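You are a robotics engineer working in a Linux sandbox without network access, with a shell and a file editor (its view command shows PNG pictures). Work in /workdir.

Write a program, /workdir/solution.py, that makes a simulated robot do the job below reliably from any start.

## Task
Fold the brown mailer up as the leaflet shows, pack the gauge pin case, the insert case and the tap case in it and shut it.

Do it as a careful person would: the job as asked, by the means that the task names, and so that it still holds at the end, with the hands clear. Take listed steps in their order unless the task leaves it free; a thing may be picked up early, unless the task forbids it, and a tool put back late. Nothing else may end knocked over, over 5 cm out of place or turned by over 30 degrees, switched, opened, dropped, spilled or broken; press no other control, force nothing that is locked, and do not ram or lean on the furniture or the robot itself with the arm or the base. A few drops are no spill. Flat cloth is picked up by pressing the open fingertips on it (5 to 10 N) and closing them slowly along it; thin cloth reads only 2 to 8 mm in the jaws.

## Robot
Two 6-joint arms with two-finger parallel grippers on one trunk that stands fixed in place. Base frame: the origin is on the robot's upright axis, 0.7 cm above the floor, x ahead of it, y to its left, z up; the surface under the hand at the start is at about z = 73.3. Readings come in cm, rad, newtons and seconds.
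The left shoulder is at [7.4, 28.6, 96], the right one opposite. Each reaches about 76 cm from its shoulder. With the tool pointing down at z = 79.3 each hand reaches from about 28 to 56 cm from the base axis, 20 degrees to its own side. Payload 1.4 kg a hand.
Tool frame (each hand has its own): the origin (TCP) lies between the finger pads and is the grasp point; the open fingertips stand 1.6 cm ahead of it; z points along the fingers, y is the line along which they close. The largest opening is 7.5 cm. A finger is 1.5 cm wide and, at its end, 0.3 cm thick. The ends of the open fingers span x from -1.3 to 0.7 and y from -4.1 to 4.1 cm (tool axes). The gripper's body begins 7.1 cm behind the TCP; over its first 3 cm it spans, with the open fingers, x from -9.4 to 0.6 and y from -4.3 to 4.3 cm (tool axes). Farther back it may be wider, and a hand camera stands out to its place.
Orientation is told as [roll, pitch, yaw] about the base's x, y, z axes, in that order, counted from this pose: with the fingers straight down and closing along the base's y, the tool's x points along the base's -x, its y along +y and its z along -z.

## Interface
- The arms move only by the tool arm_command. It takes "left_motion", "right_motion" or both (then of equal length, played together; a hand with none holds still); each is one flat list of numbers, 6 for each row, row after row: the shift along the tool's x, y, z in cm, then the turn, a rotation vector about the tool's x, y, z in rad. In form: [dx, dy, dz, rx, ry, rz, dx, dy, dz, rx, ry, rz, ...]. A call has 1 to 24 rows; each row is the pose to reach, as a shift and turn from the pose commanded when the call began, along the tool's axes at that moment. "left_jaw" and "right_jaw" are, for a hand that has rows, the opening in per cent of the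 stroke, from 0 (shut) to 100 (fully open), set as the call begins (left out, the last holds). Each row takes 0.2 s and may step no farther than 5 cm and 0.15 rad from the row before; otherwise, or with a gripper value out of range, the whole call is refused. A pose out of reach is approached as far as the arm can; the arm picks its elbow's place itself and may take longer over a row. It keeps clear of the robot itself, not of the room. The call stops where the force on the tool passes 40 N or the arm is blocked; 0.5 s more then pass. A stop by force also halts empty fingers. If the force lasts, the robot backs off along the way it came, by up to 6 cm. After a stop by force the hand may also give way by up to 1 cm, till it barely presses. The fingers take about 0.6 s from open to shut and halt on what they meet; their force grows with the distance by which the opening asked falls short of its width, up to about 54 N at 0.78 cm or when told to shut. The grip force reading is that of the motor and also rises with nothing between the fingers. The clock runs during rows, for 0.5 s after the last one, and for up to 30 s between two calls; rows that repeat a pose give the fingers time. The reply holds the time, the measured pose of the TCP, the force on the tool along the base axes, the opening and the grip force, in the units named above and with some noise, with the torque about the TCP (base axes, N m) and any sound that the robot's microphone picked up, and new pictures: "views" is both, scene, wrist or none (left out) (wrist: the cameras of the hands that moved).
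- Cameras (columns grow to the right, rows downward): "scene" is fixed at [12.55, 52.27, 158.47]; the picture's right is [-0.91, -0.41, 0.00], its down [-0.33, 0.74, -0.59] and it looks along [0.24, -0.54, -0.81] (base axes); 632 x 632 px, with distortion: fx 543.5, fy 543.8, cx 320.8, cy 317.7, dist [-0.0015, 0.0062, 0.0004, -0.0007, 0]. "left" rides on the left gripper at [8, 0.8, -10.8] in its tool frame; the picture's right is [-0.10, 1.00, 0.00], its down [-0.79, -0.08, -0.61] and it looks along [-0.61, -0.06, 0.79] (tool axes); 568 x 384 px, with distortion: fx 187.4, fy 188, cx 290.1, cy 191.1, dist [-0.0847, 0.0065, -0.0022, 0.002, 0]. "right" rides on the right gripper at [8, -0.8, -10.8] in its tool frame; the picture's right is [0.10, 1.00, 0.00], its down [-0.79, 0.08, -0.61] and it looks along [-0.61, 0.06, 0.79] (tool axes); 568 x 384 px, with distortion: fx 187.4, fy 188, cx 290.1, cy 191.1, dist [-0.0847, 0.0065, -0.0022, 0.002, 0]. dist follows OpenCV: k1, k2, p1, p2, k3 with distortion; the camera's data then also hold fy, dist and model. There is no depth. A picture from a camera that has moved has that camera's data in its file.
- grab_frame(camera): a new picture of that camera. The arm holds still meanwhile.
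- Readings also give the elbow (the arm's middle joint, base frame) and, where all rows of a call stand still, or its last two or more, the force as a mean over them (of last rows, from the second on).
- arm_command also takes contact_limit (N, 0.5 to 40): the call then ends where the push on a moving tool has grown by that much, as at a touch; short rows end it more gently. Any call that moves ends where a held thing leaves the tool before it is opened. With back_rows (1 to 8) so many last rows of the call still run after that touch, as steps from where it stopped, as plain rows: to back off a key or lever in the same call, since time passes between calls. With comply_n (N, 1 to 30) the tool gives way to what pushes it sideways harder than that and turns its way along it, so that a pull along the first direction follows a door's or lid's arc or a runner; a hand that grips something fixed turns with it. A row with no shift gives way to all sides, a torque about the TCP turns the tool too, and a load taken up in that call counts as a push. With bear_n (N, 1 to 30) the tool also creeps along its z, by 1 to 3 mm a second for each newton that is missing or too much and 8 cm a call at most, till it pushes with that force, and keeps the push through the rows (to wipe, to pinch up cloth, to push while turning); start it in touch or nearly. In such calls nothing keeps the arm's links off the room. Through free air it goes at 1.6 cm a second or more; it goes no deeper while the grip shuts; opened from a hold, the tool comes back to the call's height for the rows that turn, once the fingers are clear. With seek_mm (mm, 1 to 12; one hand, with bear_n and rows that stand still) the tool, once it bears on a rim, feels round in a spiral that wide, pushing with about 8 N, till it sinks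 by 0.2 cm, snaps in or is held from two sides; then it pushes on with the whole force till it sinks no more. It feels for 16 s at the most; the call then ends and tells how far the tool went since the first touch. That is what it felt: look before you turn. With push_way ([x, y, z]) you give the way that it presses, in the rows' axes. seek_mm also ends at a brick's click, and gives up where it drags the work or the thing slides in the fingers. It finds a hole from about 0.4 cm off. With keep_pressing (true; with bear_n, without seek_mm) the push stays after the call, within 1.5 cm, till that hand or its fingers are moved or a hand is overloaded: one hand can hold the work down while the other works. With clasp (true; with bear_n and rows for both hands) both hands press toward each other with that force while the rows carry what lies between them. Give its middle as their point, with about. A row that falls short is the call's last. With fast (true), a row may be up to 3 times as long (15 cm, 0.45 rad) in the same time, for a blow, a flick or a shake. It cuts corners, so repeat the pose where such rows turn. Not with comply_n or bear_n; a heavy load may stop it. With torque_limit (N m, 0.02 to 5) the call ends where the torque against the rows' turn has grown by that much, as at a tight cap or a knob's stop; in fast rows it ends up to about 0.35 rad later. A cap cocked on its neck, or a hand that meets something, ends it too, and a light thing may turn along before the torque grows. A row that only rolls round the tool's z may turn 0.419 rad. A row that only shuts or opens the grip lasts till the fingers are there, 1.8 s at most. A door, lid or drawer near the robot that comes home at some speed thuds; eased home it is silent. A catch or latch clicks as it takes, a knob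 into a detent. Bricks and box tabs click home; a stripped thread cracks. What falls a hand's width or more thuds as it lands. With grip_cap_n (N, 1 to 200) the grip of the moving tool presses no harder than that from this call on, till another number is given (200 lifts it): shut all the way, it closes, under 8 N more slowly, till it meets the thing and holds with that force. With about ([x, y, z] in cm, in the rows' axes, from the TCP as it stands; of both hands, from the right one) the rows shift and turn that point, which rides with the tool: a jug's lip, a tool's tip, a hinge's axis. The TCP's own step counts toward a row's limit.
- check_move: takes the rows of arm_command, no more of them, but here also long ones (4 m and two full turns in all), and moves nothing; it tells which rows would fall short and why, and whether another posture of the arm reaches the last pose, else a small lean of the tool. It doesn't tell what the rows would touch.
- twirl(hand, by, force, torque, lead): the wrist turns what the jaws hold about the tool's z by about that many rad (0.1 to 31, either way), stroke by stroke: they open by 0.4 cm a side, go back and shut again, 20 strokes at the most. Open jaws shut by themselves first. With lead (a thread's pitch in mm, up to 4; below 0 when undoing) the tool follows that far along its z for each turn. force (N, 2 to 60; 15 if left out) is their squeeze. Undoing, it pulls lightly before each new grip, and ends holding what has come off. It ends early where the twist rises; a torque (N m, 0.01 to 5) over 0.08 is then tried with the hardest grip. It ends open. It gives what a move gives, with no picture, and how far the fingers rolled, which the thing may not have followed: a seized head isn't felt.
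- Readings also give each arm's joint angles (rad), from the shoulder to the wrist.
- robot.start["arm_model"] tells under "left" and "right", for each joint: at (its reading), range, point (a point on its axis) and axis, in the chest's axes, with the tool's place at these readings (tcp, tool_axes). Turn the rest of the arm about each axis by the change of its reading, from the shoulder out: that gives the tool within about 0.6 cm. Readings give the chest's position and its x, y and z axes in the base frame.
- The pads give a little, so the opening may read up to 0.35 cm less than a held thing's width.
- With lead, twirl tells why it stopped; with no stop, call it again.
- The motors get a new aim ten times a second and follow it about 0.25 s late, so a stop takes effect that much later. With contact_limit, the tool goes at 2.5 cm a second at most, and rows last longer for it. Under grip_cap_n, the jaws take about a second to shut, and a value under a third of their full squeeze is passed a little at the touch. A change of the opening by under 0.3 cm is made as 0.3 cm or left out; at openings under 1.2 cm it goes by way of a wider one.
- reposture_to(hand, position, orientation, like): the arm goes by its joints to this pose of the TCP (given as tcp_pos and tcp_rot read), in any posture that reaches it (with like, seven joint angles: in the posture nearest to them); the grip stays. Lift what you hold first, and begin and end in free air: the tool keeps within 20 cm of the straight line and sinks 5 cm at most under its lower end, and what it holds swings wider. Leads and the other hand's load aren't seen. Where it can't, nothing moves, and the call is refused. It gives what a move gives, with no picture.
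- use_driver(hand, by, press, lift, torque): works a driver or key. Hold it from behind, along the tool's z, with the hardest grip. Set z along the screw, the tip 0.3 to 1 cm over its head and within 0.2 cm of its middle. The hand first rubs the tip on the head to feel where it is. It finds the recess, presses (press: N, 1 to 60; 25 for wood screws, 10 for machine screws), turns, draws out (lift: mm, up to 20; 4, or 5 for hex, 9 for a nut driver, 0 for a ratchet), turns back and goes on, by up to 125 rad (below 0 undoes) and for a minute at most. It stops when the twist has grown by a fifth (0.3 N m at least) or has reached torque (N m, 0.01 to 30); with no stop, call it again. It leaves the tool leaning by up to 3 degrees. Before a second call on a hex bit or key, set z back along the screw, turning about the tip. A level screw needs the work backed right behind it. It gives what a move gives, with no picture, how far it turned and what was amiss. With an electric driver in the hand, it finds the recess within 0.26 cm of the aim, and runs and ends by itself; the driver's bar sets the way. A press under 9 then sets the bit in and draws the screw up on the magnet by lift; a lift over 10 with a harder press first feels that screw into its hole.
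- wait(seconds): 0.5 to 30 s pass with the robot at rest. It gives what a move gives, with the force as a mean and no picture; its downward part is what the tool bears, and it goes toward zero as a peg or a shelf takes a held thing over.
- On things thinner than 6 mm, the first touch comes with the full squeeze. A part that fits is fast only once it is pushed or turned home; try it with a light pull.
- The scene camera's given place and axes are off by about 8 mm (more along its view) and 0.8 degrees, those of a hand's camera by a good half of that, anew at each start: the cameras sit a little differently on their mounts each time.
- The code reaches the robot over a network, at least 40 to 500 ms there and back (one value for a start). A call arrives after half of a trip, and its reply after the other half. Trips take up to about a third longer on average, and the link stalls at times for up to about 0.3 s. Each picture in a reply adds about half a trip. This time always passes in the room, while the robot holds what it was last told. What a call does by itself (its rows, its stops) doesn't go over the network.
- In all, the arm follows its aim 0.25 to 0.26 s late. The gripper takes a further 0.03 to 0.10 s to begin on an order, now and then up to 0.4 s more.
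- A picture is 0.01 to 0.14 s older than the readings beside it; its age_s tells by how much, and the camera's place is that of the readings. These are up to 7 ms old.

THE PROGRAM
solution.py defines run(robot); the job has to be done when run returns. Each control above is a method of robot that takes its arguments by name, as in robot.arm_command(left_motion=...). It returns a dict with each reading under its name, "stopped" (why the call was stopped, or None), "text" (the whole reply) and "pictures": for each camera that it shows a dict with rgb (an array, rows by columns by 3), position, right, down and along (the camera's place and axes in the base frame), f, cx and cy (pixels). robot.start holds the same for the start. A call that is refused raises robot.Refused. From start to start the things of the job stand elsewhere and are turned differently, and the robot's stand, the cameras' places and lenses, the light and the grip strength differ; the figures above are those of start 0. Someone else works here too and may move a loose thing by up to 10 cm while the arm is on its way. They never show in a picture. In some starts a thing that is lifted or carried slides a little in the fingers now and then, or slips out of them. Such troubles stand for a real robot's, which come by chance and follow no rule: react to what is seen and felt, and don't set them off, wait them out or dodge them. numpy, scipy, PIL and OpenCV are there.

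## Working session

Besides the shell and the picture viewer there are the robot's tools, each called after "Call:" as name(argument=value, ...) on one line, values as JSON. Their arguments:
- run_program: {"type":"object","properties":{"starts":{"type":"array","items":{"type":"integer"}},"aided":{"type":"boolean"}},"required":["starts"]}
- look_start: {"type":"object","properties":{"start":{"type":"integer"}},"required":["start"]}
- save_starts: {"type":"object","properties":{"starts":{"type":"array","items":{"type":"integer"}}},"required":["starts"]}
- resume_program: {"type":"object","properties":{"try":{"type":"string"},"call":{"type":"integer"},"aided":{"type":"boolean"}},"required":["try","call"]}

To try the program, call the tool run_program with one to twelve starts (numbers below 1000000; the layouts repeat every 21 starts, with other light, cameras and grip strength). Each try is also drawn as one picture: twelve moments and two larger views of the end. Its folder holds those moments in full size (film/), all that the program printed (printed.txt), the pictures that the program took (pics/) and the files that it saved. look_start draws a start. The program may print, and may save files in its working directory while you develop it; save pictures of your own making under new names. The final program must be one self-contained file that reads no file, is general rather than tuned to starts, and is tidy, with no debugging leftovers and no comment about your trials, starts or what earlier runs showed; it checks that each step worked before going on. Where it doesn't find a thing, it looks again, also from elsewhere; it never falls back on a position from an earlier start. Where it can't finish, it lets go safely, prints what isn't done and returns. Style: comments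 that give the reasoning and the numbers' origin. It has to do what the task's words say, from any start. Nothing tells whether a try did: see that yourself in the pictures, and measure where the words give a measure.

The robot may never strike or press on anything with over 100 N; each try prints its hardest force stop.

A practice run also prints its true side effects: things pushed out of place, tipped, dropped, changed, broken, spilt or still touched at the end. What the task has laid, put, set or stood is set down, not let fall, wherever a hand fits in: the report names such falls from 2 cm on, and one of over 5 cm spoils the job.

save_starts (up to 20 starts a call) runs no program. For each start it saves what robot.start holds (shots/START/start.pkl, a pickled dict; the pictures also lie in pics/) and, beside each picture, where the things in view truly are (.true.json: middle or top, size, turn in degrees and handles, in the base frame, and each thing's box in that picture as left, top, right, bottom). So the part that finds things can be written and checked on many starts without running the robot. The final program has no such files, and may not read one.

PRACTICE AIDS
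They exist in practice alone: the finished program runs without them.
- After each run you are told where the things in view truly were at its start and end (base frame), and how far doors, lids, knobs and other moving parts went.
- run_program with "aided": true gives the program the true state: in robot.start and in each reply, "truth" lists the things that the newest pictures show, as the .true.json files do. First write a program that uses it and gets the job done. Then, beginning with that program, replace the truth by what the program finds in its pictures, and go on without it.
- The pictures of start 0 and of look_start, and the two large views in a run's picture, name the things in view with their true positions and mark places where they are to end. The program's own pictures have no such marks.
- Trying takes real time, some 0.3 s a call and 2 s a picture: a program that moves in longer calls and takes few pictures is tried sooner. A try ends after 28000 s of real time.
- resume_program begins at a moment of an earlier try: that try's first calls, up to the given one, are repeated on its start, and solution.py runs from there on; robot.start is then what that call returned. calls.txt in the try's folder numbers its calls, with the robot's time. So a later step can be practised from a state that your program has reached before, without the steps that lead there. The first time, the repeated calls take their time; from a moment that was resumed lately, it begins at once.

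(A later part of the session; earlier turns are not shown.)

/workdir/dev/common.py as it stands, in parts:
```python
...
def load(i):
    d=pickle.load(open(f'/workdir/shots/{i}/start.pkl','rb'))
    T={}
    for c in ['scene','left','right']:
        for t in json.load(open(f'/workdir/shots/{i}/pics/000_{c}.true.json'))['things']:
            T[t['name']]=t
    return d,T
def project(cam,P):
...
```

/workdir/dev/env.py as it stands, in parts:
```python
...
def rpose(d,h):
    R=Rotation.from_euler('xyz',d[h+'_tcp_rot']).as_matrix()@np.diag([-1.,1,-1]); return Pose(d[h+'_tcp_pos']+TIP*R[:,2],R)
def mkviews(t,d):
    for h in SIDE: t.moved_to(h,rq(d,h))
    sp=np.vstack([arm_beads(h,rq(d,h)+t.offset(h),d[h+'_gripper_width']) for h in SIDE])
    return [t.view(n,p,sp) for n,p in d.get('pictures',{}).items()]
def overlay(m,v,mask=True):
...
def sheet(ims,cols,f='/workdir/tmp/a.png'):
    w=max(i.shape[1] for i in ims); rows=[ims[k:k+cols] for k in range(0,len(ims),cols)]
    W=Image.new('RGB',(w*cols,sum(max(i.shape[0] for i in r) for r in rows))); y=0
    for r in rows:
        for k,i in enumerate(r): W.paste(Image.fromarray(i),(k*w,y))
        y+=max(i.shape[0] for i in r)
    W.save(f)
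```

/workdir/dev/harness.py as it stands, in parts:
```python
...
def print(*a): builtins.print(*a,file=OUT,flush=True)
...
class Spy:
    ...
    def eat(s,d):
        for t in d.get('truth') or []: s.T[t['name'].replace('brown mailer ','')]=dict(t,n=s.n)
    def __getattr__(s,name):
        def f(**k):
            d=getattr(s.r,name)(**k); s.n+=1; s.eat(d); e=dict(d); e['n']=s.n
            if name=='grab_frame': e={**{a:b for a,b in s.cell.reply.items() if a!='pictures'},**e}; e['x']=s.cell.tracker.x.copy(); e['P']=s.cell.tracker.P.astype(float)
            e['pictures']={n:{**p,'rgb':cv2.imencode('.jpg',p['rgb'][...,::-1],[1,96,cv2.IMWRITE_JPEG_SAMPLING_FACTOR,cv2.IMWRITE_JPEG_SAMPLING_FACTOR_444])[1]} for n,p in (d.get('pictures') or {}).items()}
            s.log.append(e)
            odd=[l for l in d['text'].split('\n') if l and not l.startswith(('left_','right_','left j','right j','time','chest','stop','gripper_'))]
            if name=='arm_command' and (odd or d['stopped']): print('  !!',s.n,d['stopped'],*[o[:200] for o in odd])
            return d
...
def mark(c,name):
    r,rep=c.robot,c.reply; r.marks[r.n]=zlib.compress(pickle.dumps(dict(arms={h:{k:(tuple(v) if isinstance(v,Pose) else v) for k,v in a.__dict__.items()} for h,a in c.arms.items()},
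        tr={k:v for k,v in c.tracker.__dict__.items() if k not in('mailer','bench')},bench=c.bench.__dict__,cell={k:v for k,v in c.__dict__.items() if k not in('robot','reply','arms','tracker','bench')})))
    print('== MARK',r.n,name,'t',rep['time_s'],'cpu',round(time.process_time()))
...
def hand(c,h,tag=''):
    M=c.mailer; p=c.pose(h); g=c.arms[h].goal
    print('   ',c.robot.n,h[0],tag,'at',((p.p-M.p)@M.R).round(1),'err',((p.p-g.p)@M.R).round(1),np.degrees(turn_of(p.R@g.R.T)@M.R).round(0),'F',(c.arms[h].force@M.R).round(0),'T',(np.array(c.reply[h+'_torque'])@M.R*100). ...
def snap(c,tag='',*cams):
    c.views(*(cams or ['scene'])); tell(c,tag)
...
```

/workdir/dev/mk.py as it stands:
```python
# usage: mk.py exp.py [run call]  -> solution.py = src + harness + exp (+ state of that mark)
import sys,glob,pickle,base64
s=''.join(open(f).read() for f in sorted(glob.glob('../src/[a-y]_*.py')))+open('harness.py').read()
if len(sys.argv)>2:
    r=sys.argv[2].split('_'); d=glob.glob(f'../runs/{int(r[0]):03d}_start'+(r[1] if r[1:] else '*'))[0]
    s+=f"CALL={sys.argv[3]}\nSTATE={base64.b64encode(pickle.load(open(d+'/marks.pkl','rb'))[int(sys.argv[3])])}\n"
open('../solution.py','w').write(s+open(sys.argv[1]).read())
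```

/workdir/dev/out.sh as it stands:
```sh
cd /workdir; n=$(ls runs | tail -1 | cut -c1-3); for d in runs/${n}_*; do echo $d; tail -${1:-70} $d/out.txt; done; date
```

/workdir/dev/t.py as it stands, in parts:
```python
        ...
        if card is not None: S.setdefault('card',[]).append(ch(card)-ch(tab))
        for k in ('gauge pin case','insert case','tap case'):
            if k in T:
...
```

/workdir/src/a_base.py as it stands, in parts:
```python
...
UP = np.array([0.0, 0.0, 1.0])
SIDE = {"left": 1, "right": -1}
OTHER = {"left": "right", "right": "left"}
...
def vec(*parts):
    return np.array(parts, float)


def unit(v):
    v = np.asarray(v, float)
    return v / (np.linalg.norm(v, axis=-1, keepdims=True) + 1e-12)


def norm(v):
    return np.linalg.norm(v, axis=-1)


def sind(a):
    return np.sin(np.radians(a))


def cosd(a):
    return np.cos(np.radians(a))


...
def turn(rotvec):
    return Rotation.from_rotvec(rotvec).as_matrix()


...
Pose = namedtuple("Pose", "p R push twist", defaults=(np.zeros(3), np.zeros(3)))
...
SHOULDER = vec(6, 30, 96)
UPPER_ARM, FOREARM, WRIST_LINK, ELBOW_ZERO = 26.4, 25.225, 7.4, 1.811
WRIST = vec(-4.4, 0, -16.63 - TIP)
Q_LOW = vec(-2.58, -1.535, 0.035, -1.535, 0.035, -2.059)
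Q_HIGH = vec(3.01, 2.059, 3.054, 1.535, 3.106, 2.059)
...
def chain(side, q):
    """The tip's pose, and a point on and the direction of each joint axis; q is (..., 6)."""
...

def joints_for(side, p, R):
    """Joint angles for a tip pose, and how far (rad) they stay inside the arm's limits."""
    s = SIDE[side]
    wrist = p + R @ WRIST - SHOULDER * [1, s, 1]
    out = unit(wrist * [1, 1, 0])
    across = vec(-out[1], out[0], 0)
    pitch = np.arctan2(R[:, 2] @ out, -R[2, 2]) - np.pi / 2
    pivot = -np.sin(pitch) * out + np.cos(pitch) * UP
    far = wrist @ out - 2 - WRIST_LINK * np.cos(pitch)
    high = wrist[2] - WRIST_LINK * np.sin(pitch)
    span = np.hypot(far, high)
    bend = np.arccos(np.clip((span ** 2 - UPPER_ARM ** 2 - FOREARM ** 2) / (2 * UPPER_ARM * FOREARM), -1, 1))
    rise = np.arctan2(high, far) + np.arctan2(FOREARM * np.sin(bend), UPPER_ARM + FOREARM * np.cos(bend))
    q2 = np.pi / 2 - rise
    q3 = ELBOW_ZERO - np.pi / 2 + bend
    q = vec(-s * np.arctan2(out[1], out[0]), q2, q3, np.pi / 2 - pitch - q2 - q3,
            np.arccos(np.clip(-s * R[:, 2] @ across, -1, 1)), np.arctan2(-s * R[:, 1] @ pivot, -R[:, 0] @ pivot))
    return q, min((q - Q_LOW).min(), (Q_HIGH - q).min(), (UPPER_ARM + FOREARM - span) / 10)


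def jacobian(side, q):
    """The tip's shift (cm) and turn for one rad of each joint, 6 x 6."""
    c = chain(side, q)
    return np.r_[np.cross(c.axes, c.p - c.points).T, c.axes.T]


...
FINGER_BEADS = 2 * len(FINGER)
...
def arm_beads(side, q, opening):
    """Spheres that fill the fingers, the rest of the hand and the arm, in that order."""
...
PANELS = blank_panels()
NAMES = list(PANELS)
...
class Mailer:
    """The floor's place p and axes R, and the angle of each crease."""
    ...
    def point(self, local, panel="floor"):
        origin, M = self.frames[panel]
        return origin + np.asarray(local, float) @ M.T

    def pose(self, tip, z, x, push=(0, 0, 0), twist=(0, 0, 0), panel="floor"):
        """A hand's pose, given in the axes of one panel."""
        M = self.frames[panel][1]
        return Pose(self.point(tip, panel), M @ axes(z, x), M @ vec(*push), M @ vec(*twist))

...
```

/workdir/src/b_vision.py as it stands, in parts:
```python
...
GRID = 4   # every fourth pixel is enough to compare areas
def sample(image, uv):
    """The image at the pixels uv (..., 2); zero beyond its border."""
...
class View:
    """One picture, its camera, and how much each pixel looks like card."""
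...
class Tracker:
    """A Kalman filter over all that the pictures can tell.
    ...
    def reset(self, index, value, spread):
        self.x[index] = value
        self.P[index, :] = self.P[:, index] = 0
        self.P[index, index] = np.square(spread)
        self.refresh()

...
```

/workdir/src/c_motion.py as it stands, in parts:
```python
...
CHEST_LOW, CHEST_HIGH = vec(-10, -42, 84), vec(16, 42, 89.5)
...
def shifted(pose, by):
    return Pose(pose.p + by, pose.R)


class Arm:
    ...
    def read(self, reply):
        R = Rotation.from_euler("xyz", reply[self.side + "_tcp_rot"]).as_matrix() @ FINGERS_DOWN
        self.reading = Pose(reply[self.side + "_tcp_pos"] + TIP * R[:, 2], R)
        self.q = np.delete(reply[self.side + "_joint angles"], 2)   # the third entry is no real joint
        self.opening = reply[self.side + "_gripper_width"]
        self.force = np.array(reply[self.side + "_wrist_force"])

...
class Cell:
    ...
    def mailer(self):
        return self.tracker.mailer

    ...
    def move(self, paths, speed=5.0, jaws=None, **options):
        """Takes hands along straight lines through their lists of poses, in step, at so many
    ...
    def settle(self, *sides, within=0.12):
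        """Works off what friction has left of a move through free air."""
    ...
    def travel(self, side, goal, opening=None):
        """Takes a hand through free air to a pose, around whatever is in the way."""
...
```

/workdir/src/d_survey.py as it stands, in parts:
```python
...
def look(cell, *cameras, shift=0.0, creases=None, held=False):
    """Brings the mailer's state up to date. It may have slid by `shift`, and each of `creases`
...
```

```bash
cd /workdir
python - <<'E'
import re
s=open('src/a_base.py').read()
a=s.index('def joints_for'); b=s.index('def jacobian')
s=s[:a]+'''def joints_for(side, p, R):
    """Joint angles for tip poses, and how far (rad) they stay inside the arm's limits."""
    s = SIDE[side]
    x, y, z = np.moveaxis(R, -1, 0)
    wrist = p + R @ WRIST - SHOULDER * [1, s, 1]
    out = unit(wrist * [1, 1, 0])
    pitch = np.arctan2(dot(z, out), -z[..., 2]) - np.pi / 2
    pivot = -np.sin(pitch)[..., None] * out + np.cos(pitch)[..., None] * UP
    far = dot(wrist, out) - 2 - WRIST_LINK * np.cos(pitch)
    high = wrist[..., 2] - WRIST_LINK * np.sin(pitch)
    span = np.hypot(far, high)
    bend = np.arccos(np.clip((span ** 2 - UPPER_ARM ** 2 - FOREARM ** 2) / (2 * UPPER_ARM * FOREARM), -1, 1))
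    rise = np.arctan2(high, far) + np.arctan2(FOREARM * np.sin(bend), UPPER_ARM + FOREARM * np.cos(bend))
    q2 = np.pi / 2 - rise
    q3 = ELBOW_ZERO - np.pi / 2 + bend
    q = np.stack([-s * np.arctan2(out[..., 1], out[..., 0]), q2, q3, np.pi / 2 - pitch - q2 - q3,
                  np.arccos(np.clip(s * np.cross(z, out)[..., 2], -1, 1)),
                  np.arctan2(-s * dot(y, pivot), -dot(x, pivot))], -1)
    return q, np.minimum(np.minimum(q - Q_LOW, Q_HIGH - q).min(-1), (UPPER_ARM + FOREARM - span) / 10)


'''+s[b:]
s=s.replace('''def sind(a):''','''def dot(a, b):
    return (a * b).sum(-1)


def sind(a):''',1)
open('src/a_base.py','w').write(s)
E
cd dev; cat > fmap.py <<'E'
exec(open('env.py').read())
ZT=74.0
def M0(a=None): return Mailer(np.zeros(3),np.eye(3),a)
def placed(poses,x,y,yaw):
    R=turn(np.radians(yaw)*UP); return np.array([p.p for p in poses])@R.T+vec(x,y,ZT+.15), R@np.array([p.R for p in poses])
def room(h,poses,x,y,yaw,other=None):
    q,r=joints_for(h,*placed(poses,x,y,yaw)); r=r.min()
    if len(q)>1 and abs(np.diff(q[:,5])).max()>3: r=-1
    if r<0: return r
    b=arm_beads(h,q,3)[:,FINGER_BEADS:]; c,ra=b[...,:3],b[...,3]
    g=min((c[...,2]-ra-ZT).min()+1,(norm(c-np.clip(c,CHEST_LOW,CHEST_HIGH))-ra).min()-1)
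    if other:
        q2,r2=joints_for(OTHER[h],*placed(other,x,y,yaw)); r=min(r,r2.min()); o=arm_beads(OTHER[h],q2,1)
        g=min(g,(norm(c[:,:,None]-o[:,None,:,:3])-ra[:,:,None]-o[:,None,:,3]).min()-1.5)
    return min(r,g/10)
def show(tag,f,xs=(34,40,46,52),ys=(-8,0,8),yaws=range(-270,90,10)):
    print(tag); print('        '+''.join('|' if w%90==0 else ' ' for w in yaws),'(first',yaws[0],')')
    for x in xs:
        print(f'{x:3d}     '+'   '.join(''.join('.' if r<0.0 else str(min(9,int(r*20))) for r in [f(x,y,w) for w in yaws]) for y in ys))
E
cat > m1.py <<'E'
exec(open('fmap.py').read())
q=np.random.uniform(Q_LOW+.3,Q_HIGH-.3,(5,6))*[.3,1,1,1,1,1]; c=chain('right',q); print(abs(joints_for('right',c.p,c.R)[0]-q).max(1))
def thumb(sx,sy,cam,x=11.3): return [M0().pose(vec(sx*x,sy*4.6,0)+3.2*vec(0,sy*cosd(r),sind(r)),(0,sy*sind(r),-cosd(r)),(cam,0,0)) for r in (-3,15,30,50)]
def pinch(sx,sy,g=45,x=12.6,r=3.2):
    n='back wall' if sy>0 else 'front wall'
    return [M0({n:a}).pose((sx*x,sy*(5.4+r),0),(-sx*cosd(g),-sy*sind(g),0),(sx*sind(g),-sy*cosd(g),0),panel=n) for a in (36,60,90,120,147)]
for sy in (1,-1):
  for sx in (-1,1):
    T=[thumb(sx,sy,cam) for cam in (1,-1)]; P=pinch(sx,sy)
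    if sx<0: show(f'left hand thumb sy{sy} sx{sx}',lambda x,y,w:max(room('left',t,x,y,w) for t in T))
    show(f'left hand pinch sy{sy} sx{sx}',lambda x,y,w:room('left',P,x,y,w))
E
python m1.py
```

```text
[3.14 3.14 0.   0.   0.  ]
left hand thumb sy1 sx-1
        |        |        |        |         (first -270 )
 34     ...............2568873..............   ............2579977773..............   .....01...024799864453..............
 40     .................20489960...........   ................4699999631..........   .............147999999963101........
 46     .....................264............   ..................32599972..........   .................26799999940........
 52     ....................................   ......................265...........   ...................10379971.........
left hand pinch sy1 sx-1
        |        |        |        |         (first -270 )
 34     ....................................   ....................................   ....................................
 40     ....................................   ....................................   ....................................
 46     .........................01.........   ....................................   ..........................1.........
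 52     ......................44444.........   ......................444441........   ......................022441........
left hand pinch sy1 sx1
        |        |        |        |         (first -270 )
 34     ....................................   ....................................   ....................................
 40     ....................................   ....................................   ....................................
 46     ....................................   ....................................   ....................................
 52     ......11............................   .......42...........................   .......320..........................
left hand thumb sy-1 sx-1
        |        |        |        |         (first -270 )
 34     ...................0................   ...................2.............1..   1...01...........023.............103
 40     .....................420...1........   ....................0420...1011.....   ....................1420...10136852.
 46     ......................373...........   ......................49998412......   ......................3899999863....
 52     ....................................   .......................3840.........   .......................28997301.....
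left hand pinch sy-1 sx-1
        |        |        |        |         (first -270 )
 34     ....................................   ....................................   ....................................
 40     ....................................   ....................................   ....................................
 46     ....................................   ....................................   ....................................
 52     ........................11..........   .........................42.........   .........................320........
left hand pinch sy-1 sx1
        |        |        |        |         (first -270 )
 34     ....................................   ....................................   ....................................
 40     ....................................   ....................................   ....................................
 46     .......01...........................   ....................................   ........1...........................
 52     ....44444...........................   ....444441..........................   ....022441..........................
```

```bash
cd /workdir/dev; cat >> fmap.py <<'E'
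def why(h,p,x,y,yaw):
    q,r=joints_for(h,*placed([p],x,y,yaw)); q=q[0]; b=arm_beads(h,q,1)[FINGER_BEADS:]; c,ra=b[...,:3],b[...,3]
    d={**{f'{i+1}-':q[i]-Q_LOW[i] for i in range(6)},**{f'{i+1}+':Q_HIGH[i]-q[i] for i in range(6)},'far':r[0]+1e-6,'tab':((c[...,2]-ra-ZT).min()+1)/10,'ch':((norm(c-np.clip(c,CHEST_LOW,CHEST_HIGH))-ra).min()-1)/10}
    k=min(d,key=d.get); return f'{k:>3}{np.degrees(d[k]):4.0f}' if d[k]<.15 else '     ok'
E
cat > m1.py <<'E'
exec(open('fmap.py').read())
def pinch(sx,sy,a,g=45,x=12.6,r=3.2):
    n='back wall' if sy>0 else 'front wall'
    return M0({n:a}).pose((sx*x,sy*(5.4+r),0),(-sx*cosd(g),-sy*sind(g),0),(sx*sind(g),-sy*cosd(g),0),panel=n)
for g in (48,):
 for x,y in ((36,-8),(42,-8),(42,0),(48,-8),(48,4)):
  for w in (-90,-75,-60,-45,-30):
    print(g,x,y,w,*[why('left',pinch(-1,1,a,g),x,y,w) for a in (36,50,70,90,110,130,147)],' |',*[why('left',pinch(-1,-1,a,80,5),x,y,w) for a in (36,60,90,120,147)])
E
python m1.py
```

```text
48 36 -8 -90 far -30  4+ -11      ok      ok      ok      ok  ch  -9  |  ch -26  ch   5      ok  4+   8 far -38
48 36 -8 -75      ok      ok      ok      ok      ok  ch  -1  ch -31  |  ch -26  ch   2      ok      ok  4+ -19
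48 36 -8 -60      ok      ok      ok      ok      ok  ch -11  ch -31  |  ch -26  ch -13      ok      ok      ok
48 36 -8 -45      ok      ok      ok      ok  ch   3  ch -24  ch -26  |  ch -25  ch -18      ok      ok      ok
48 36 -8 -30  ch   7  ch   7  ch  -1  ch  -8  ch -11  ch -25  ch -26  | far -52  ch -18  ch   2      ok      ok
48 42 -8 -90 far -64 far -34      ok      ok      ok      ok      ok  |  ch -12      ok      ok far -15 far -67
48 42 -8 -75 far -12      ok      ok      ok      ok      ok  ch  -2  |  ch -13      ok      ok far   1 far -45
48 42 -8 -60      ok      ok      ok      ok      ok  ch   8  ch -18  |  ch  -5      ok      ok      ok far -16
48 42 -8 -45      ok      ok      ok      ok      ok  ch   4  ch -24  | far -19      ok      ok      ok      ok
48 42 -8 -30      ok      ok      ok      ok  ch   7  ch  -7  ch -18  | far -60 far -21      ok      ok      ok
48 42 0 -90 far -58 far -29      ok      ok      ok      ok  4-   6  |  ch -13      ok      ok  4+   1 far -45
48 42 0 -75  4+ -22      ok      ok      ok      ok      ok  ch  -8  |  ch -13      ok      ok      ok  4+ -27
48 42 0 -60      ok      ok      ok      ok      ok  ch   3  ch -24  |  ch  -5      ok      ok      ok  4+ -17
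48 42 0 -45      ok      ok      ok      ok      ok  ch  -0  ch -30  |  ch  -3      ok      ok      ok      ok
48 42 0 -30      ok      ok      ok      ok  ch   7  ch  -7  ch -18  |  4+ -15      ok      ok      ok      ok
48 48 -8 -90 far -98 far -68 far -21      ok      ok      ok      ok  |      ok      ok      ok far -43 far -97
48 48 -8 -75 far -47 far -17      ok      ok      ok      ok      ok  |      ok      ok      ok far -28 far -76
48 48 -8 -60      ok      ok      ok      ok      ok      ok      ok  |      ok      ok      ok far -12 far -48
48 48 -8 -45      ok      ok      ok      ok      ok      ok  ch   3  | far -26 far  -4      ok far   5 far -14
48 48 -8 -30      ok      ok      ok      ok      ok      ok  ch   7  | far -70 far -35 far  -0      ok      ok
48 48 4 -90 far -91 far -63 far -16      ok      ok      ok      ok  |  ch   2      ok      ok  4+ -16 far -67
48 48 4 -75 far -50 far -20      ok      ok      ok      ok  4-   4  |      ok      ok      ok  4+  -4 far -51
48 48 4 -60  4+ -11      ok      ok      ok      ok      ok  4-  -0  |      ok      ok      ok      ok far -28
48 48 4 -45      ok      ok      ok      ok      ok      ok  ch  -6  |      ok      ok      ok      ok  4+  -9
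48 48 4 -30      ok      ok      ok      ok      ok      ok  ch  -2  |  4+  -7      ok      ok      ok      ok
```

```bash
cd /workdir/dev; cat common.py; cat > top2.py <<'E'
exec(open('env.py').read())
from common import load
ims=[]
for i in range(21):
    d,T=load(i); v=View('scene',d['pictures']['scene']); z=T['brown mailer']['centre'][2]-.15
    X,Y=np.meshgrid(np.arange(95,10,-.5),np.arange(55,-50,-.5),indexing='ij')
    im=sample(v.rgb,v.project(np.dstack([X,Y,0*X+z]))); im=(255*(im/255)**.7).astype('uint8')
    for x in range(20,95,10): im[(95-x)*2,::3]=(255,255,0) if x%20==0 else (0,255,255)
    im[::3,110]=(255,255,0)
    m=T['brown mailer']; M=Mailer(vec(*m['centre']),turn(np.radians(m['yaw'])*UP))
    for n in NAMES:
        P=M.point(PANELS[n].outline,n); cv2.polylines(im,[np.int32(np.c_[(55-P[:,1])*2,(95-P[:,0])*2])],True,(255,0,0))
    for n,col in (('gauge pin case',(0,255,0)),('insert case',(255,128,0)),('tap case',(255,0,255))):
        if n in T: p=T[n]['centre']; cv2.circle(im,(int((55-p[1])*2),int((95-p[0])*2)),3,col,-1)
    cv2.putText(im,str(i),(2,12),0,.45,(255,255,255)); ims.append(im)
sheet(ims,6)
E
python top2.py
```

```text
import json, pickle, numpy as np, cv2
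from PIL import Image
np.set_printoptions(precision=2,suppress=True,linewidth=200)
def load(i):
    d=pickle.load(open(f'/workdir/shots/{i}/start.pkl','rb'))
    T={}
    for c in ['scene','left','right']:
        for t in json.load(open(f'/workdir/shots/{i}/pics/000_{c}.true.json'))['things']:
            T[t['name']]=t
    return d,T
def project(cam,P):
    P=np.asarray(P,float)
    R=np.array([cam['right'],cam['down'],cam['along']],float)
    q=(P-np.asarray(cam['position']))@R.T
    x=q[...,0]/q[...,2]; y=q[...,1]/q[...,2]
    k1,k2,p1,p2,k3=cam['dist']; r2=x*x+y*y
    s=1+k1*r2+k2*r2*r2+k3*r2**3
    xd=x*s+2*p1*x*y+p2*(r2+2*x*x); yd=y*s+p1*(r2+2*y*y)+2*p2*x*y
    return np.stack([cam['f']*xd+cam['cx'],cam['fy']*yd+cam['cy']],-1)
def Rz(a):
    return np.array([[np.cos(a),-np.sin(a),0],[np.sin(a),np.cos(a),0],[0,0,1]])
```

View /workdir/tmp/a.png

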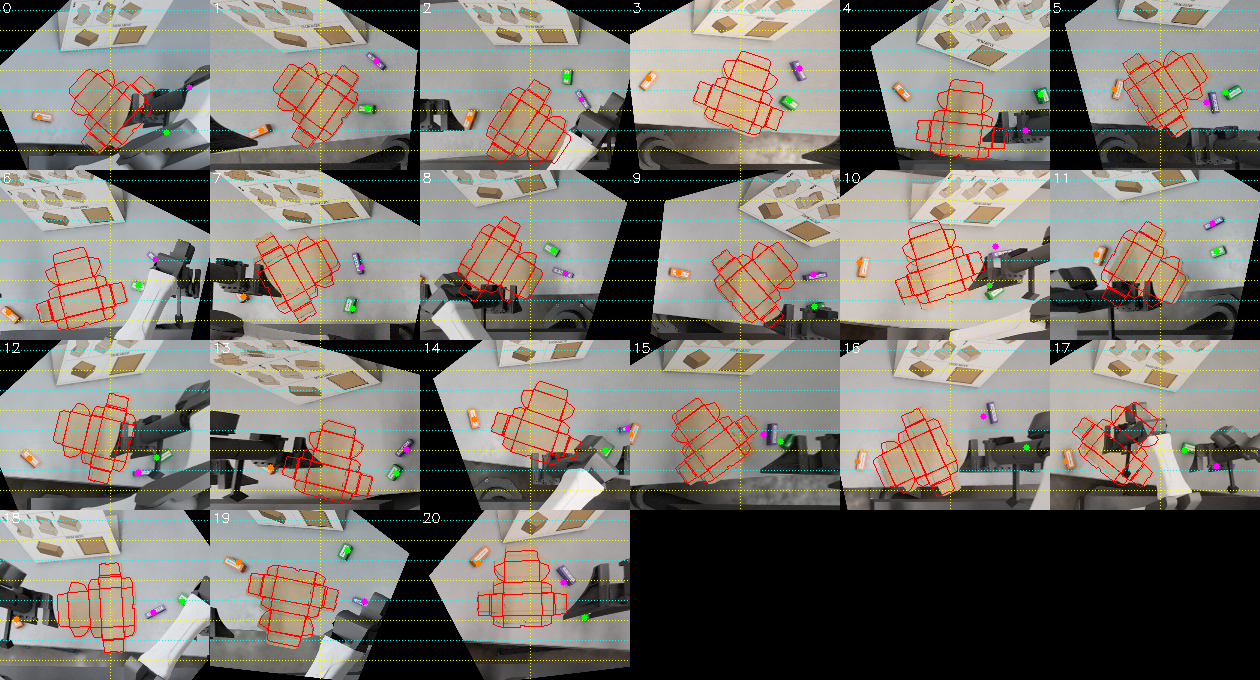

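```bash
cd /workdir/dev; cat > x4.py <<'E'
def lift(c,h,hinge,out,L,cam,lean,w,angles,N=5,M=10,sp=3,roll0=-10,follow=.5):
    hinge,out,cam=vec(*hinge),vec(*out),vec(*cam); m=c.mailer
    def at(a,gap=0,z=0,n=0,down=0):
        r=roll0+follow*a; rad=cosd(a)*out+sind(a)*UP; tan=cosd(a)*UP-sind(a)*out; jaw=cosd(r)*out+sind(r)*UP
        P=hinge+(L+gap)*rad-.15*tan+z*UP; F=-n*rad+(a>0)*M/L*(.7+a/60)*tan-down*UP; arm=(w/2 if w else -.25)*jaw
        return m.pose(P-arm,cosd(lean)*(sind(r)*out-cosd(r)*UP)-sind(lean)*cam,cam,F,np.cross(arm,F))
    c.travel(h,at(0,.6,1.5),w); look(c,h,shift=.3); m=c.mailer
    c.move({h:[at(0,.6,1.2)]}); c.settle(h)
    c.move({h:[at(0,.6),at(0,.6,down=2.5)]},3); hand(c,h)
    c.move({h:[at(0,0,down=2.5,n=2),at(0,0,down=2.5,n=N+2)]},3); hand(c,h)
    a0=0
    for a in angles:
        c.move({h:[at(b,n=N) for b in np.linspace(a0,a,4)[1:]]},sp); a0=a; hand(c,h); snap(c,a,h)
    c.move({h:[at(a0),shifted(at(a0*.4),m.R@out*2)]}); snap(c,'rest',h)
def hold(c,h,tip,z,x,F=15):
    p=c.mailer.pose(tip,z,x); c.travel(h,shifted(p,1.5*UP),0); c.move({h:[p,Pose(p.p,p.R,-F*UP)]},4); hand(c,h,'hold')
def main(c):
    hold(c,'right',(3,3,.15),(-.6,0,-1),(1,0,0))
    lift(c,'left',(-9.8,0,0),(-1,0,0),12.18,(0,-1,0),0,5,(6,12,20,30))
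    lift(c,'left',(-4,-5.4,0),(0,-1,0),5.8,(-1,0,0),20,5,(10,20,35,55,80),follow=.2)
    mark(c,'front lifted')
E
python mk.py x4.py 16 21; python dry.py 3; cat ../tmp/out.txt | cut -c1-150 | tail -5
```

```text
    54 l  at [-4.2 -1.   5.1] err [-0.2  3.1 -0.4] [ 7.  0. -1.] F [ 1. -0. -0.] T [ 5. -0.  0.] w 5.0
  >> 55 80 [41.7  1.  74.4] -110 | None None 
  >> 57 rest [41.7  1.  74.4] -110 | None None 
== MARK 57 front lifted t 43.000000000000014 cpu 2
== MARK 57 end t 43.000000000000014 cpu 2
```

Call:
resume_program(try="016_start3", call=21, aided=true)

```text
start 3: the program ran to its end; ended at 84 s after 37 calls; force stops 0; side effects: lot mailer is still touched; picture: runs/019_start3/film.png
truly, at the start (base frame, cm): brown mailer middle [42.0, 0.8, 74.2], turned -110.0 degrees; gauge pin case middle [44.8, -24.6, 74.9], turned -126.0 degrees; brown mailer inside top [42.4, 0.6, 74.4], turned -110.0 degrees; insert case middle [55.7, 45.8, 74.9], turned -39.0 degrees; tap case middle [61.0, -29.6, 74.9], turned -155.0 degrees; brown mailer front wall middle [34.2, 3.6, 74.2], turned to 0.0 degrees (shut 90.0, open 0.0); brown mailer left front ear middle [38.4, 14.7, 74.2], turned to -0.0 degrees (shut 90.0, open 0.0); brown mailer right front ear middle [30.3, -7.6, 74.2], turned to -0.0 degrees (shut 90.0, open 0.0); brown mailer left outer wall middle [46.4, 12.8, 74.2], turned to -0.0 degrees (shut 90.0, open 0.0); brown mailer left wall top middle [47.5, 15.8, 74.2], turned to 0.0 degrees (shut 90.0, open 0.0); brown mailer right outer wall middle [37.7, -11.2, 74.2], turned to -0.0 degrees (shut 90.0, open 0.0); brown mailer left inner wall middle [48.6, 18.8, 74.2], turned to 0.0 degrees (shut 90.0, open 0.0); brown mailer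 right wall top middle [36.6, -14.3, 74.2], turned to 0.0 degrees (shut 90.0, open 0.0); brown mailer back wall middle [49.8, -2.1, 74.2], turned to -0.0 degrees (shut 90.0, open 0.0); brown mailer right inner wall middle [35.5, -17.2, 74.2], turned to 0.0 degrees (shut 90.0, open 0.0); brown mailer left back ear middle [53.7, 9.1, 74.2], turned to 0.0 degrees (shut 90.0, open 0.0)
truly, at the end (base frame, cm): brown mailer middle [42.4, 0.7, 74.2], turned -112.0 degrees; brown mailer inside top [42.8, 0.6, 74.4], turned -112.0 degrees; insert case middle [55.7, 45.8, 74.9], turned -39.0 degrees; tap case middle [61.0, -29.6, 74.9], turned -155.0 degrees; brown mailer front wall middle [34.8, 3.8, 74.2], turned to 0.0 degrees (shut 90.0, open 0.0); brown mailer back wall middle [50.1, -2.4, 74.2], turned to 0.0 degrees (shut 90.0, open 0.0); brown mailer left front ear middle [39.3, 14.8, 74.2], turned to 0.0 degrees (shut 90.0, open 0.0); brown mailer right outer wall middle [37.7, -11.1, 74.2], turned to 0.0 degrees (shut 90.0, open 0.0); brown mailer right back ear middle [45.6, -13.3, 74.2], turned to 0.1 degrees (shut 90.0, open 0.0); brown mailer right wall top middle [36.4, -14.1, 74.2], turned to -0.0 degrees (shut 90.0, open 0.0); brown mailer right front ear middle [30.4, -7.2, 74.2], turned to 0.0 degrees (shut 90.0, open 0.0); brown mailer lid middle [57.7, -5.4, 74.2], turned to -0.0 degrees (shut 90.0, open 0.0); brown mailer left outer wall middle [47.2, 12.6, 74.2], turned to 0.3 degrees (shut 90.0, open 0.0); brown mailer right lid wing middle [53.7, -15.5, 74.2], turned to 0.0 degrees (shut 90.0, open 0.0); brown mailer right inner wall middle [35.3, -17.0, 74.2], turned to -0.0 degrees (shut 90.0, open 0.0); brown mailer left wall top middle [48.4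, 15.6, 74.3], turned to 0.6 degrees (shut 90.0, open 0.0)
truly, parts that move: brown mailer front wall turns from 90 (shut) to 0 (open) degrees: 0 at the start, 0 to 0 on the way, 0 at the end; brown mailer left front ear turns from 90 (shut) to 0 (open) degrees: -0 at the start, -0 to -0 on the way, 0 at the end; brown mailer right front ear turns from 90 (shut) to 0 (open) degrees: -0 at the start, -0 to -0 on the way, 0 at the end; brown mailer left outer wall turns from 90 (shut) to 0 (open) degrees: -0 at the start, -0 to 11.4 on the way, 0.3 at the end; brown mailer left wall top turns from 90 (shut) to 0 (open) degrees: 0 at the start, 0 to 16.6 on the way, 0.6 at the end; brown mailer right outer wall turns from 90 (shut) to 0 (open) degrees: -0 at the start, -0 to -0 on the way, 0 at the end; brown mailer left inner wall turns from 90 (shut) to 0 (open) degrees: 0 at the start, -1.3 to 14.3 on the way, -1.3 at the end; brown mailer right wall top turns from 90 (shut) to 0 (open) degrees: 0 at the start, 0 to 0 on the way, -0 at the end
```

```bash
sh /workdir/dev/out.sh
```

```text
runs/019_start3
    23 r hold at [3.3 2.8 0.2] err [ 0.3 -0.2  0. ] [-0. -1.  0.] F [ 1.  0. 21.] T [-2. -1.  2.] w 0.0
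    27 l  at [-20.1  -0.    0.3] err [ 0. -0. -0.] [ 0. -0. -0.] F [0. 3. 5.] T [-7. 12.  4.] w 5.0
    28 l  at [-18.9  -0.    0.5] err [ 0.6 -0.   0.2] [-0. -1.  0.] F [-7.  2.  5.] T [-0. 34. -5.] w 5.04
    29 l  at [-19.   -0.1   1.1] err [ 0.5 -0.1 -0.3] [-0. -1.  0.] F [-6. 10. -1.] T [  4.  -1. -12.] w 5.04
  >> 30 6 [41.6  1.2 74.4] -110 | 42.0 0.8 74.2 -110.0 0 
    31 l  at [-18.8  -0.    2.1] err [ 0.4 -0.  -0.4] [-0. -1.  0.] F [-6. 10. -1.] T [  4.   1. -10.] w 5.04
  >> 32 12 [41.6  1.2 74.4] -110 | 42.0 0.8 74.2 -110.0 0 LOW=0/4 LWT=0/5 LIW=0/4
    33 l  at [-18.3  -0.1   3.7] err [ 0.5 -0.1 -0.4] [-0. -1.  0.] F [-6.  7. -1.] T [ 10.   4. -10.] w 5.04
  >> 34 20 [41.6  1.2 74.4] -110 | 42.0 0.8 74.2 -110.0 0 LOW=0/8 LWT=0/10 LIW=0/9
    35 l  at [-17.4  -0.1   5.1] err [ 0.6 -0.1 -0.6] [-0. -1. -0.] F [-4.  1. -2.] T [  5.  -3. -10.] w 5.04
  >> 36 30 [41.6  1.2 74.4] -110 | 42.0 0.8 74.2 -110.0 0 LOW=0/11 LWT=0/17 LIW=0/14
  >> 38 rest [41.6  1.2 74.4] -110 | 42.0 0.8 74.2 -110.0 0 
    45 l  at [-4.  -9.4  0.4] err [ 0.  -0.1  0.1] [-0.  0.  0.] F [-2. -1. 10.] T [-33.   7.  -7.] w 5.0
    46 l  at [-4.  -5.7  1.8] err [-0.   3.1  1.5] [ 6.  0. -0.] F [ 0. -3. -1.] T [-13.  -6.   4.] w 5.0
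    47 l  at [-3.5 -4.   3.2] err [0.5 4.7 2. ] [10. -1. -0.] F [ 1.  1. -4.] T [ 7.  6. -1.] w 5.0
  >> 48 10 [41.5  0.9 74.4] -110 | 42.4 0.7 74.2 -112.0 0 
    49 l  at [-3.7 -3.9  3.8] err [0.3 4.5 1.7] [10. -1. -0.] F [ 0. -5.  1.] T [ 3. -1.  7.] w 5.0
  >> 50 20 [41.5  0.9 74.4] -110 | 42.4 0.7 74.2 -112.0 0 
    51 l  at [-3.8 -4.1  4.4] err [0.2 3.6 1. ] [ 8. -0. -1.] F [-1. -8.  2.] T [16.  3.  1.] w 5.0
  >> 52 35 [41.5  0.9 74.4] -110 | 42.4 0.7 74.2 -112.0 0 
    53 l  at [-3.9 -4.9  5.1] err [0.1 1.5 0.5] [ 4. -0. -2.] F [ -2. -11.   5.] T [ 54. -14. -10.] w 4.96
  >> 54 55 [41.5  0.9 74.4] -110 | 42.4 0.7 74.2 -112.0 0 
    55 l  at [-4.1 -5.8  6.1] err [-0.1 -1.7  0.6] [-2. -0. -3.] F [ -3. -19.   8.] T [112. -39. -36.] w 4.87
  >> 56 80 [41.5  0.9 74.4] -110 | 42.4 0.7 74.2 -112.0 0 
  >> 58 rest [41.5  0.9 74.4] -110 | 42.4 0.7 74.2 -112.0 0 
== MARK 58 front lifted t 83.9 cpu 1
== MARK 58 end t 83.9 cpu 1
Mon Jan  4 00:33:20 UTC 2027
```

```bash
cd /workdir
cd dev; cat > m1.py <<'E'
exec(open('fmap.py').read())
def thumb(sx,sy,cam,x=11.3,top=50,lean=0): return [M0().pose(vec(sx*x,sy*4.6,0)+3.2*vec(0,sy*cosd(r),sind(r)),(-cam*np.tan(np.radians(lean)),sy*sind(r),-cosd(r)),(cam,0,0)) for r in (-3,top/3,top/1.5,top)]
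def pinch(sx,sy,A,g=45,x=12.6,r=3.2):
    n='back wall' if sy>0 else 'front wall'
    return [M0({n:a}).pose((sx*x,sy*(5.4+r),0),(-sx*cosd(g),-sy*sind(g),0),(sx*sind(g),-sy*cosd(g),0),panel=n) for a in np.linspace(*A,4)]
def sh(tag,V): show(tag,lambda x,y,w:max(room('left',t,x,y,w) for t in V),xs=(34,38,42,46,50),ys=(-20,-10,0,10,20),yaws=range(-130,0,10))
sh('back thumb 45',[thumb(-1,1,-1,top=45,lean=l) for l in (0,15)])
sh('back thumb 68',[thumb(-1,1,-1,top=68,lean=l) for l in (0,15)])
sh('back pinch 42-147',[pinch(-1,1,(42,147),g) for g in (42,50)])
sh('back pinch 48-120',[pinch(-1,1,(48,120),g) for g in (35,50)])
sh('back pinch 72-147',[pinch(-1,1,(72,147),g) for g in (42,50)])
sh('front thumb 40',[thumb(-1,-1,-1,x,top=40,lean=l) for l in (0,15,30) for x in (7,-7)])
sh('front pinch 55-147',[pinch(-1,-1,(55,147),g,x) for g in (45,60,75,90) for x in (7,-7)])
E
python m1.py
```

```text
back thumb 45
            |         (first -130 )
 34     ....3863.....   ..499995.....   79999995.....   47988785.....   .2565444.....
 38     .....28961...   ...39999730..   03799999730..   47999999730..   .2588777730..
 42     ......2671...   ....28999941.   ..05999999851   3579999999865   .258999999865
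 46     .......04....   .....1699993.   ....399999997   ...2799999998   .146899999999
 50     .............   .......5996..   .....17999996   .....59999999   ....059999999
back thumb 68
            |         (first -130 )
 34     ......0......   ..2..........   31...........   1............   .............
 38     .....1001....   ...3245620...   0334213620...   22.....120...   .02..........
 42     ......261....   ....265666...   ..0356666630.   332113666653.   .221...366544
 46     .......00....   .....16666...   ....36666660.   ...2456666663   .144112566666
 50     .............   .......566...   .....1666660.   .....34666663   ....035666666
back pinch 42-147
            |         (first -130 )
 34     .............   .............   .............   .............   .............
 38     .............   .............   .............   .............   .............
 42     .............   .............   .............   .............   .............
 46     ......22002..   ......31..120   ...........21   ...........01   ............1
 50     .......4554..   .......455554   .......133455   ........00155   ...........05
back pinch 48-120
            |         (first -130 )
 34     ....374......   ....374......   ....153......   .....10......   ......0......
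 38     .....3961....   ....04861....   .....3641....   ......310....   .......3.....
 42     .....359951..   .....399851..   .....267651..   ......34331..   .......120...
 46     ......399984.   ......3999841   ......3999841   .......465641   ........33331
 50     ......3399963   ......3699998   ......2599998   .......398998   ........37667
back pinch 72-147
            |         (first -130 )
 34     ...4.........   ..10.........   ..20.........   ...0.........   .............
 38     ....4........   ...30........   ...4.........   ...11........   .............
 42     ....24.......   ....42.......   ....2........   ....3........   .....2.......
 46     .....452002..   ....0541..120   ....121....21   .....2.....01   ......2.....1
 50     ......45554..   .....45555554   .....43433455   .....11.00155   ......3....05
front thumb 40
            |         (first -130 )
 34     ...0751......   ..0676998741.   .137799999999   2336799999999   0256799999999
 38     ....18840....   ...29996631..   ..04899999999   0135999999999   3335799999999
 42     .....289741..   ....499985442   ....599999996   ...2599999999   3102479999999
 46     ......2884...   .....59999994   ....079999999   ....049999999   0...037999999
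 50     .......140...   ......4999971   .....29999999   .....16999999   ......2799999
front pinch 55-147
            |         (first -130 )
 34     .............   ........202..   .......024644   .......125776   .......125777
 38     .......1.....   .....013440..   .....01666544   ......3667766   ......0466777
 42     .....2011....   .....12444...   .....14466442   .....24466666   ......2366677
 46     ......4433...   ......466644.   ......2667763   ......2467777   .......446777
 50     .......444...   ......346643.   ......3467664   .......466776   ........46677
```

```bash
cd /workdir/dev; cat > top3.py <<'E'
exec(open('env.py').read())
from common import load
ims=[]
for i in list(range(21))+[25,46,27]:
    d,T=load(i); t=Tracker(d,{h:rpose(d,h) for h in SIDE}); z=T['brown mailer']['centre'][2]-.15; t.reset(t.AT['bench'],z,.1)
    v=[v for v in mkviews(t,d) if v.name=='scene'][0]
    g=cv2.GaussianBlur(v.light,(0,0),.8); e=abs(g-cv2.GaussianBlur(g,(0,0),3))
    X,Y=np.meshgrid(np.arange(95,10,-.5),np.arange(55,-50,-.5),indexing='ij'); uv=v.project(np.dstack([X,Y,0*X+z]))
    im=np.dstack([np.clip(sample(e,uv)/.04,0,1),sample(np.float32(v.card),uv)>.6,1-sample(v.clear,uv/GRID)]); im=np.uint8(im*255).copy()
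    cv2.putText(im,str(i),(2,12),0,.45,(255,255,255)); ims.append(im)
sheet(ims,6)
E
python top3.py
```

```text
(no output)
```

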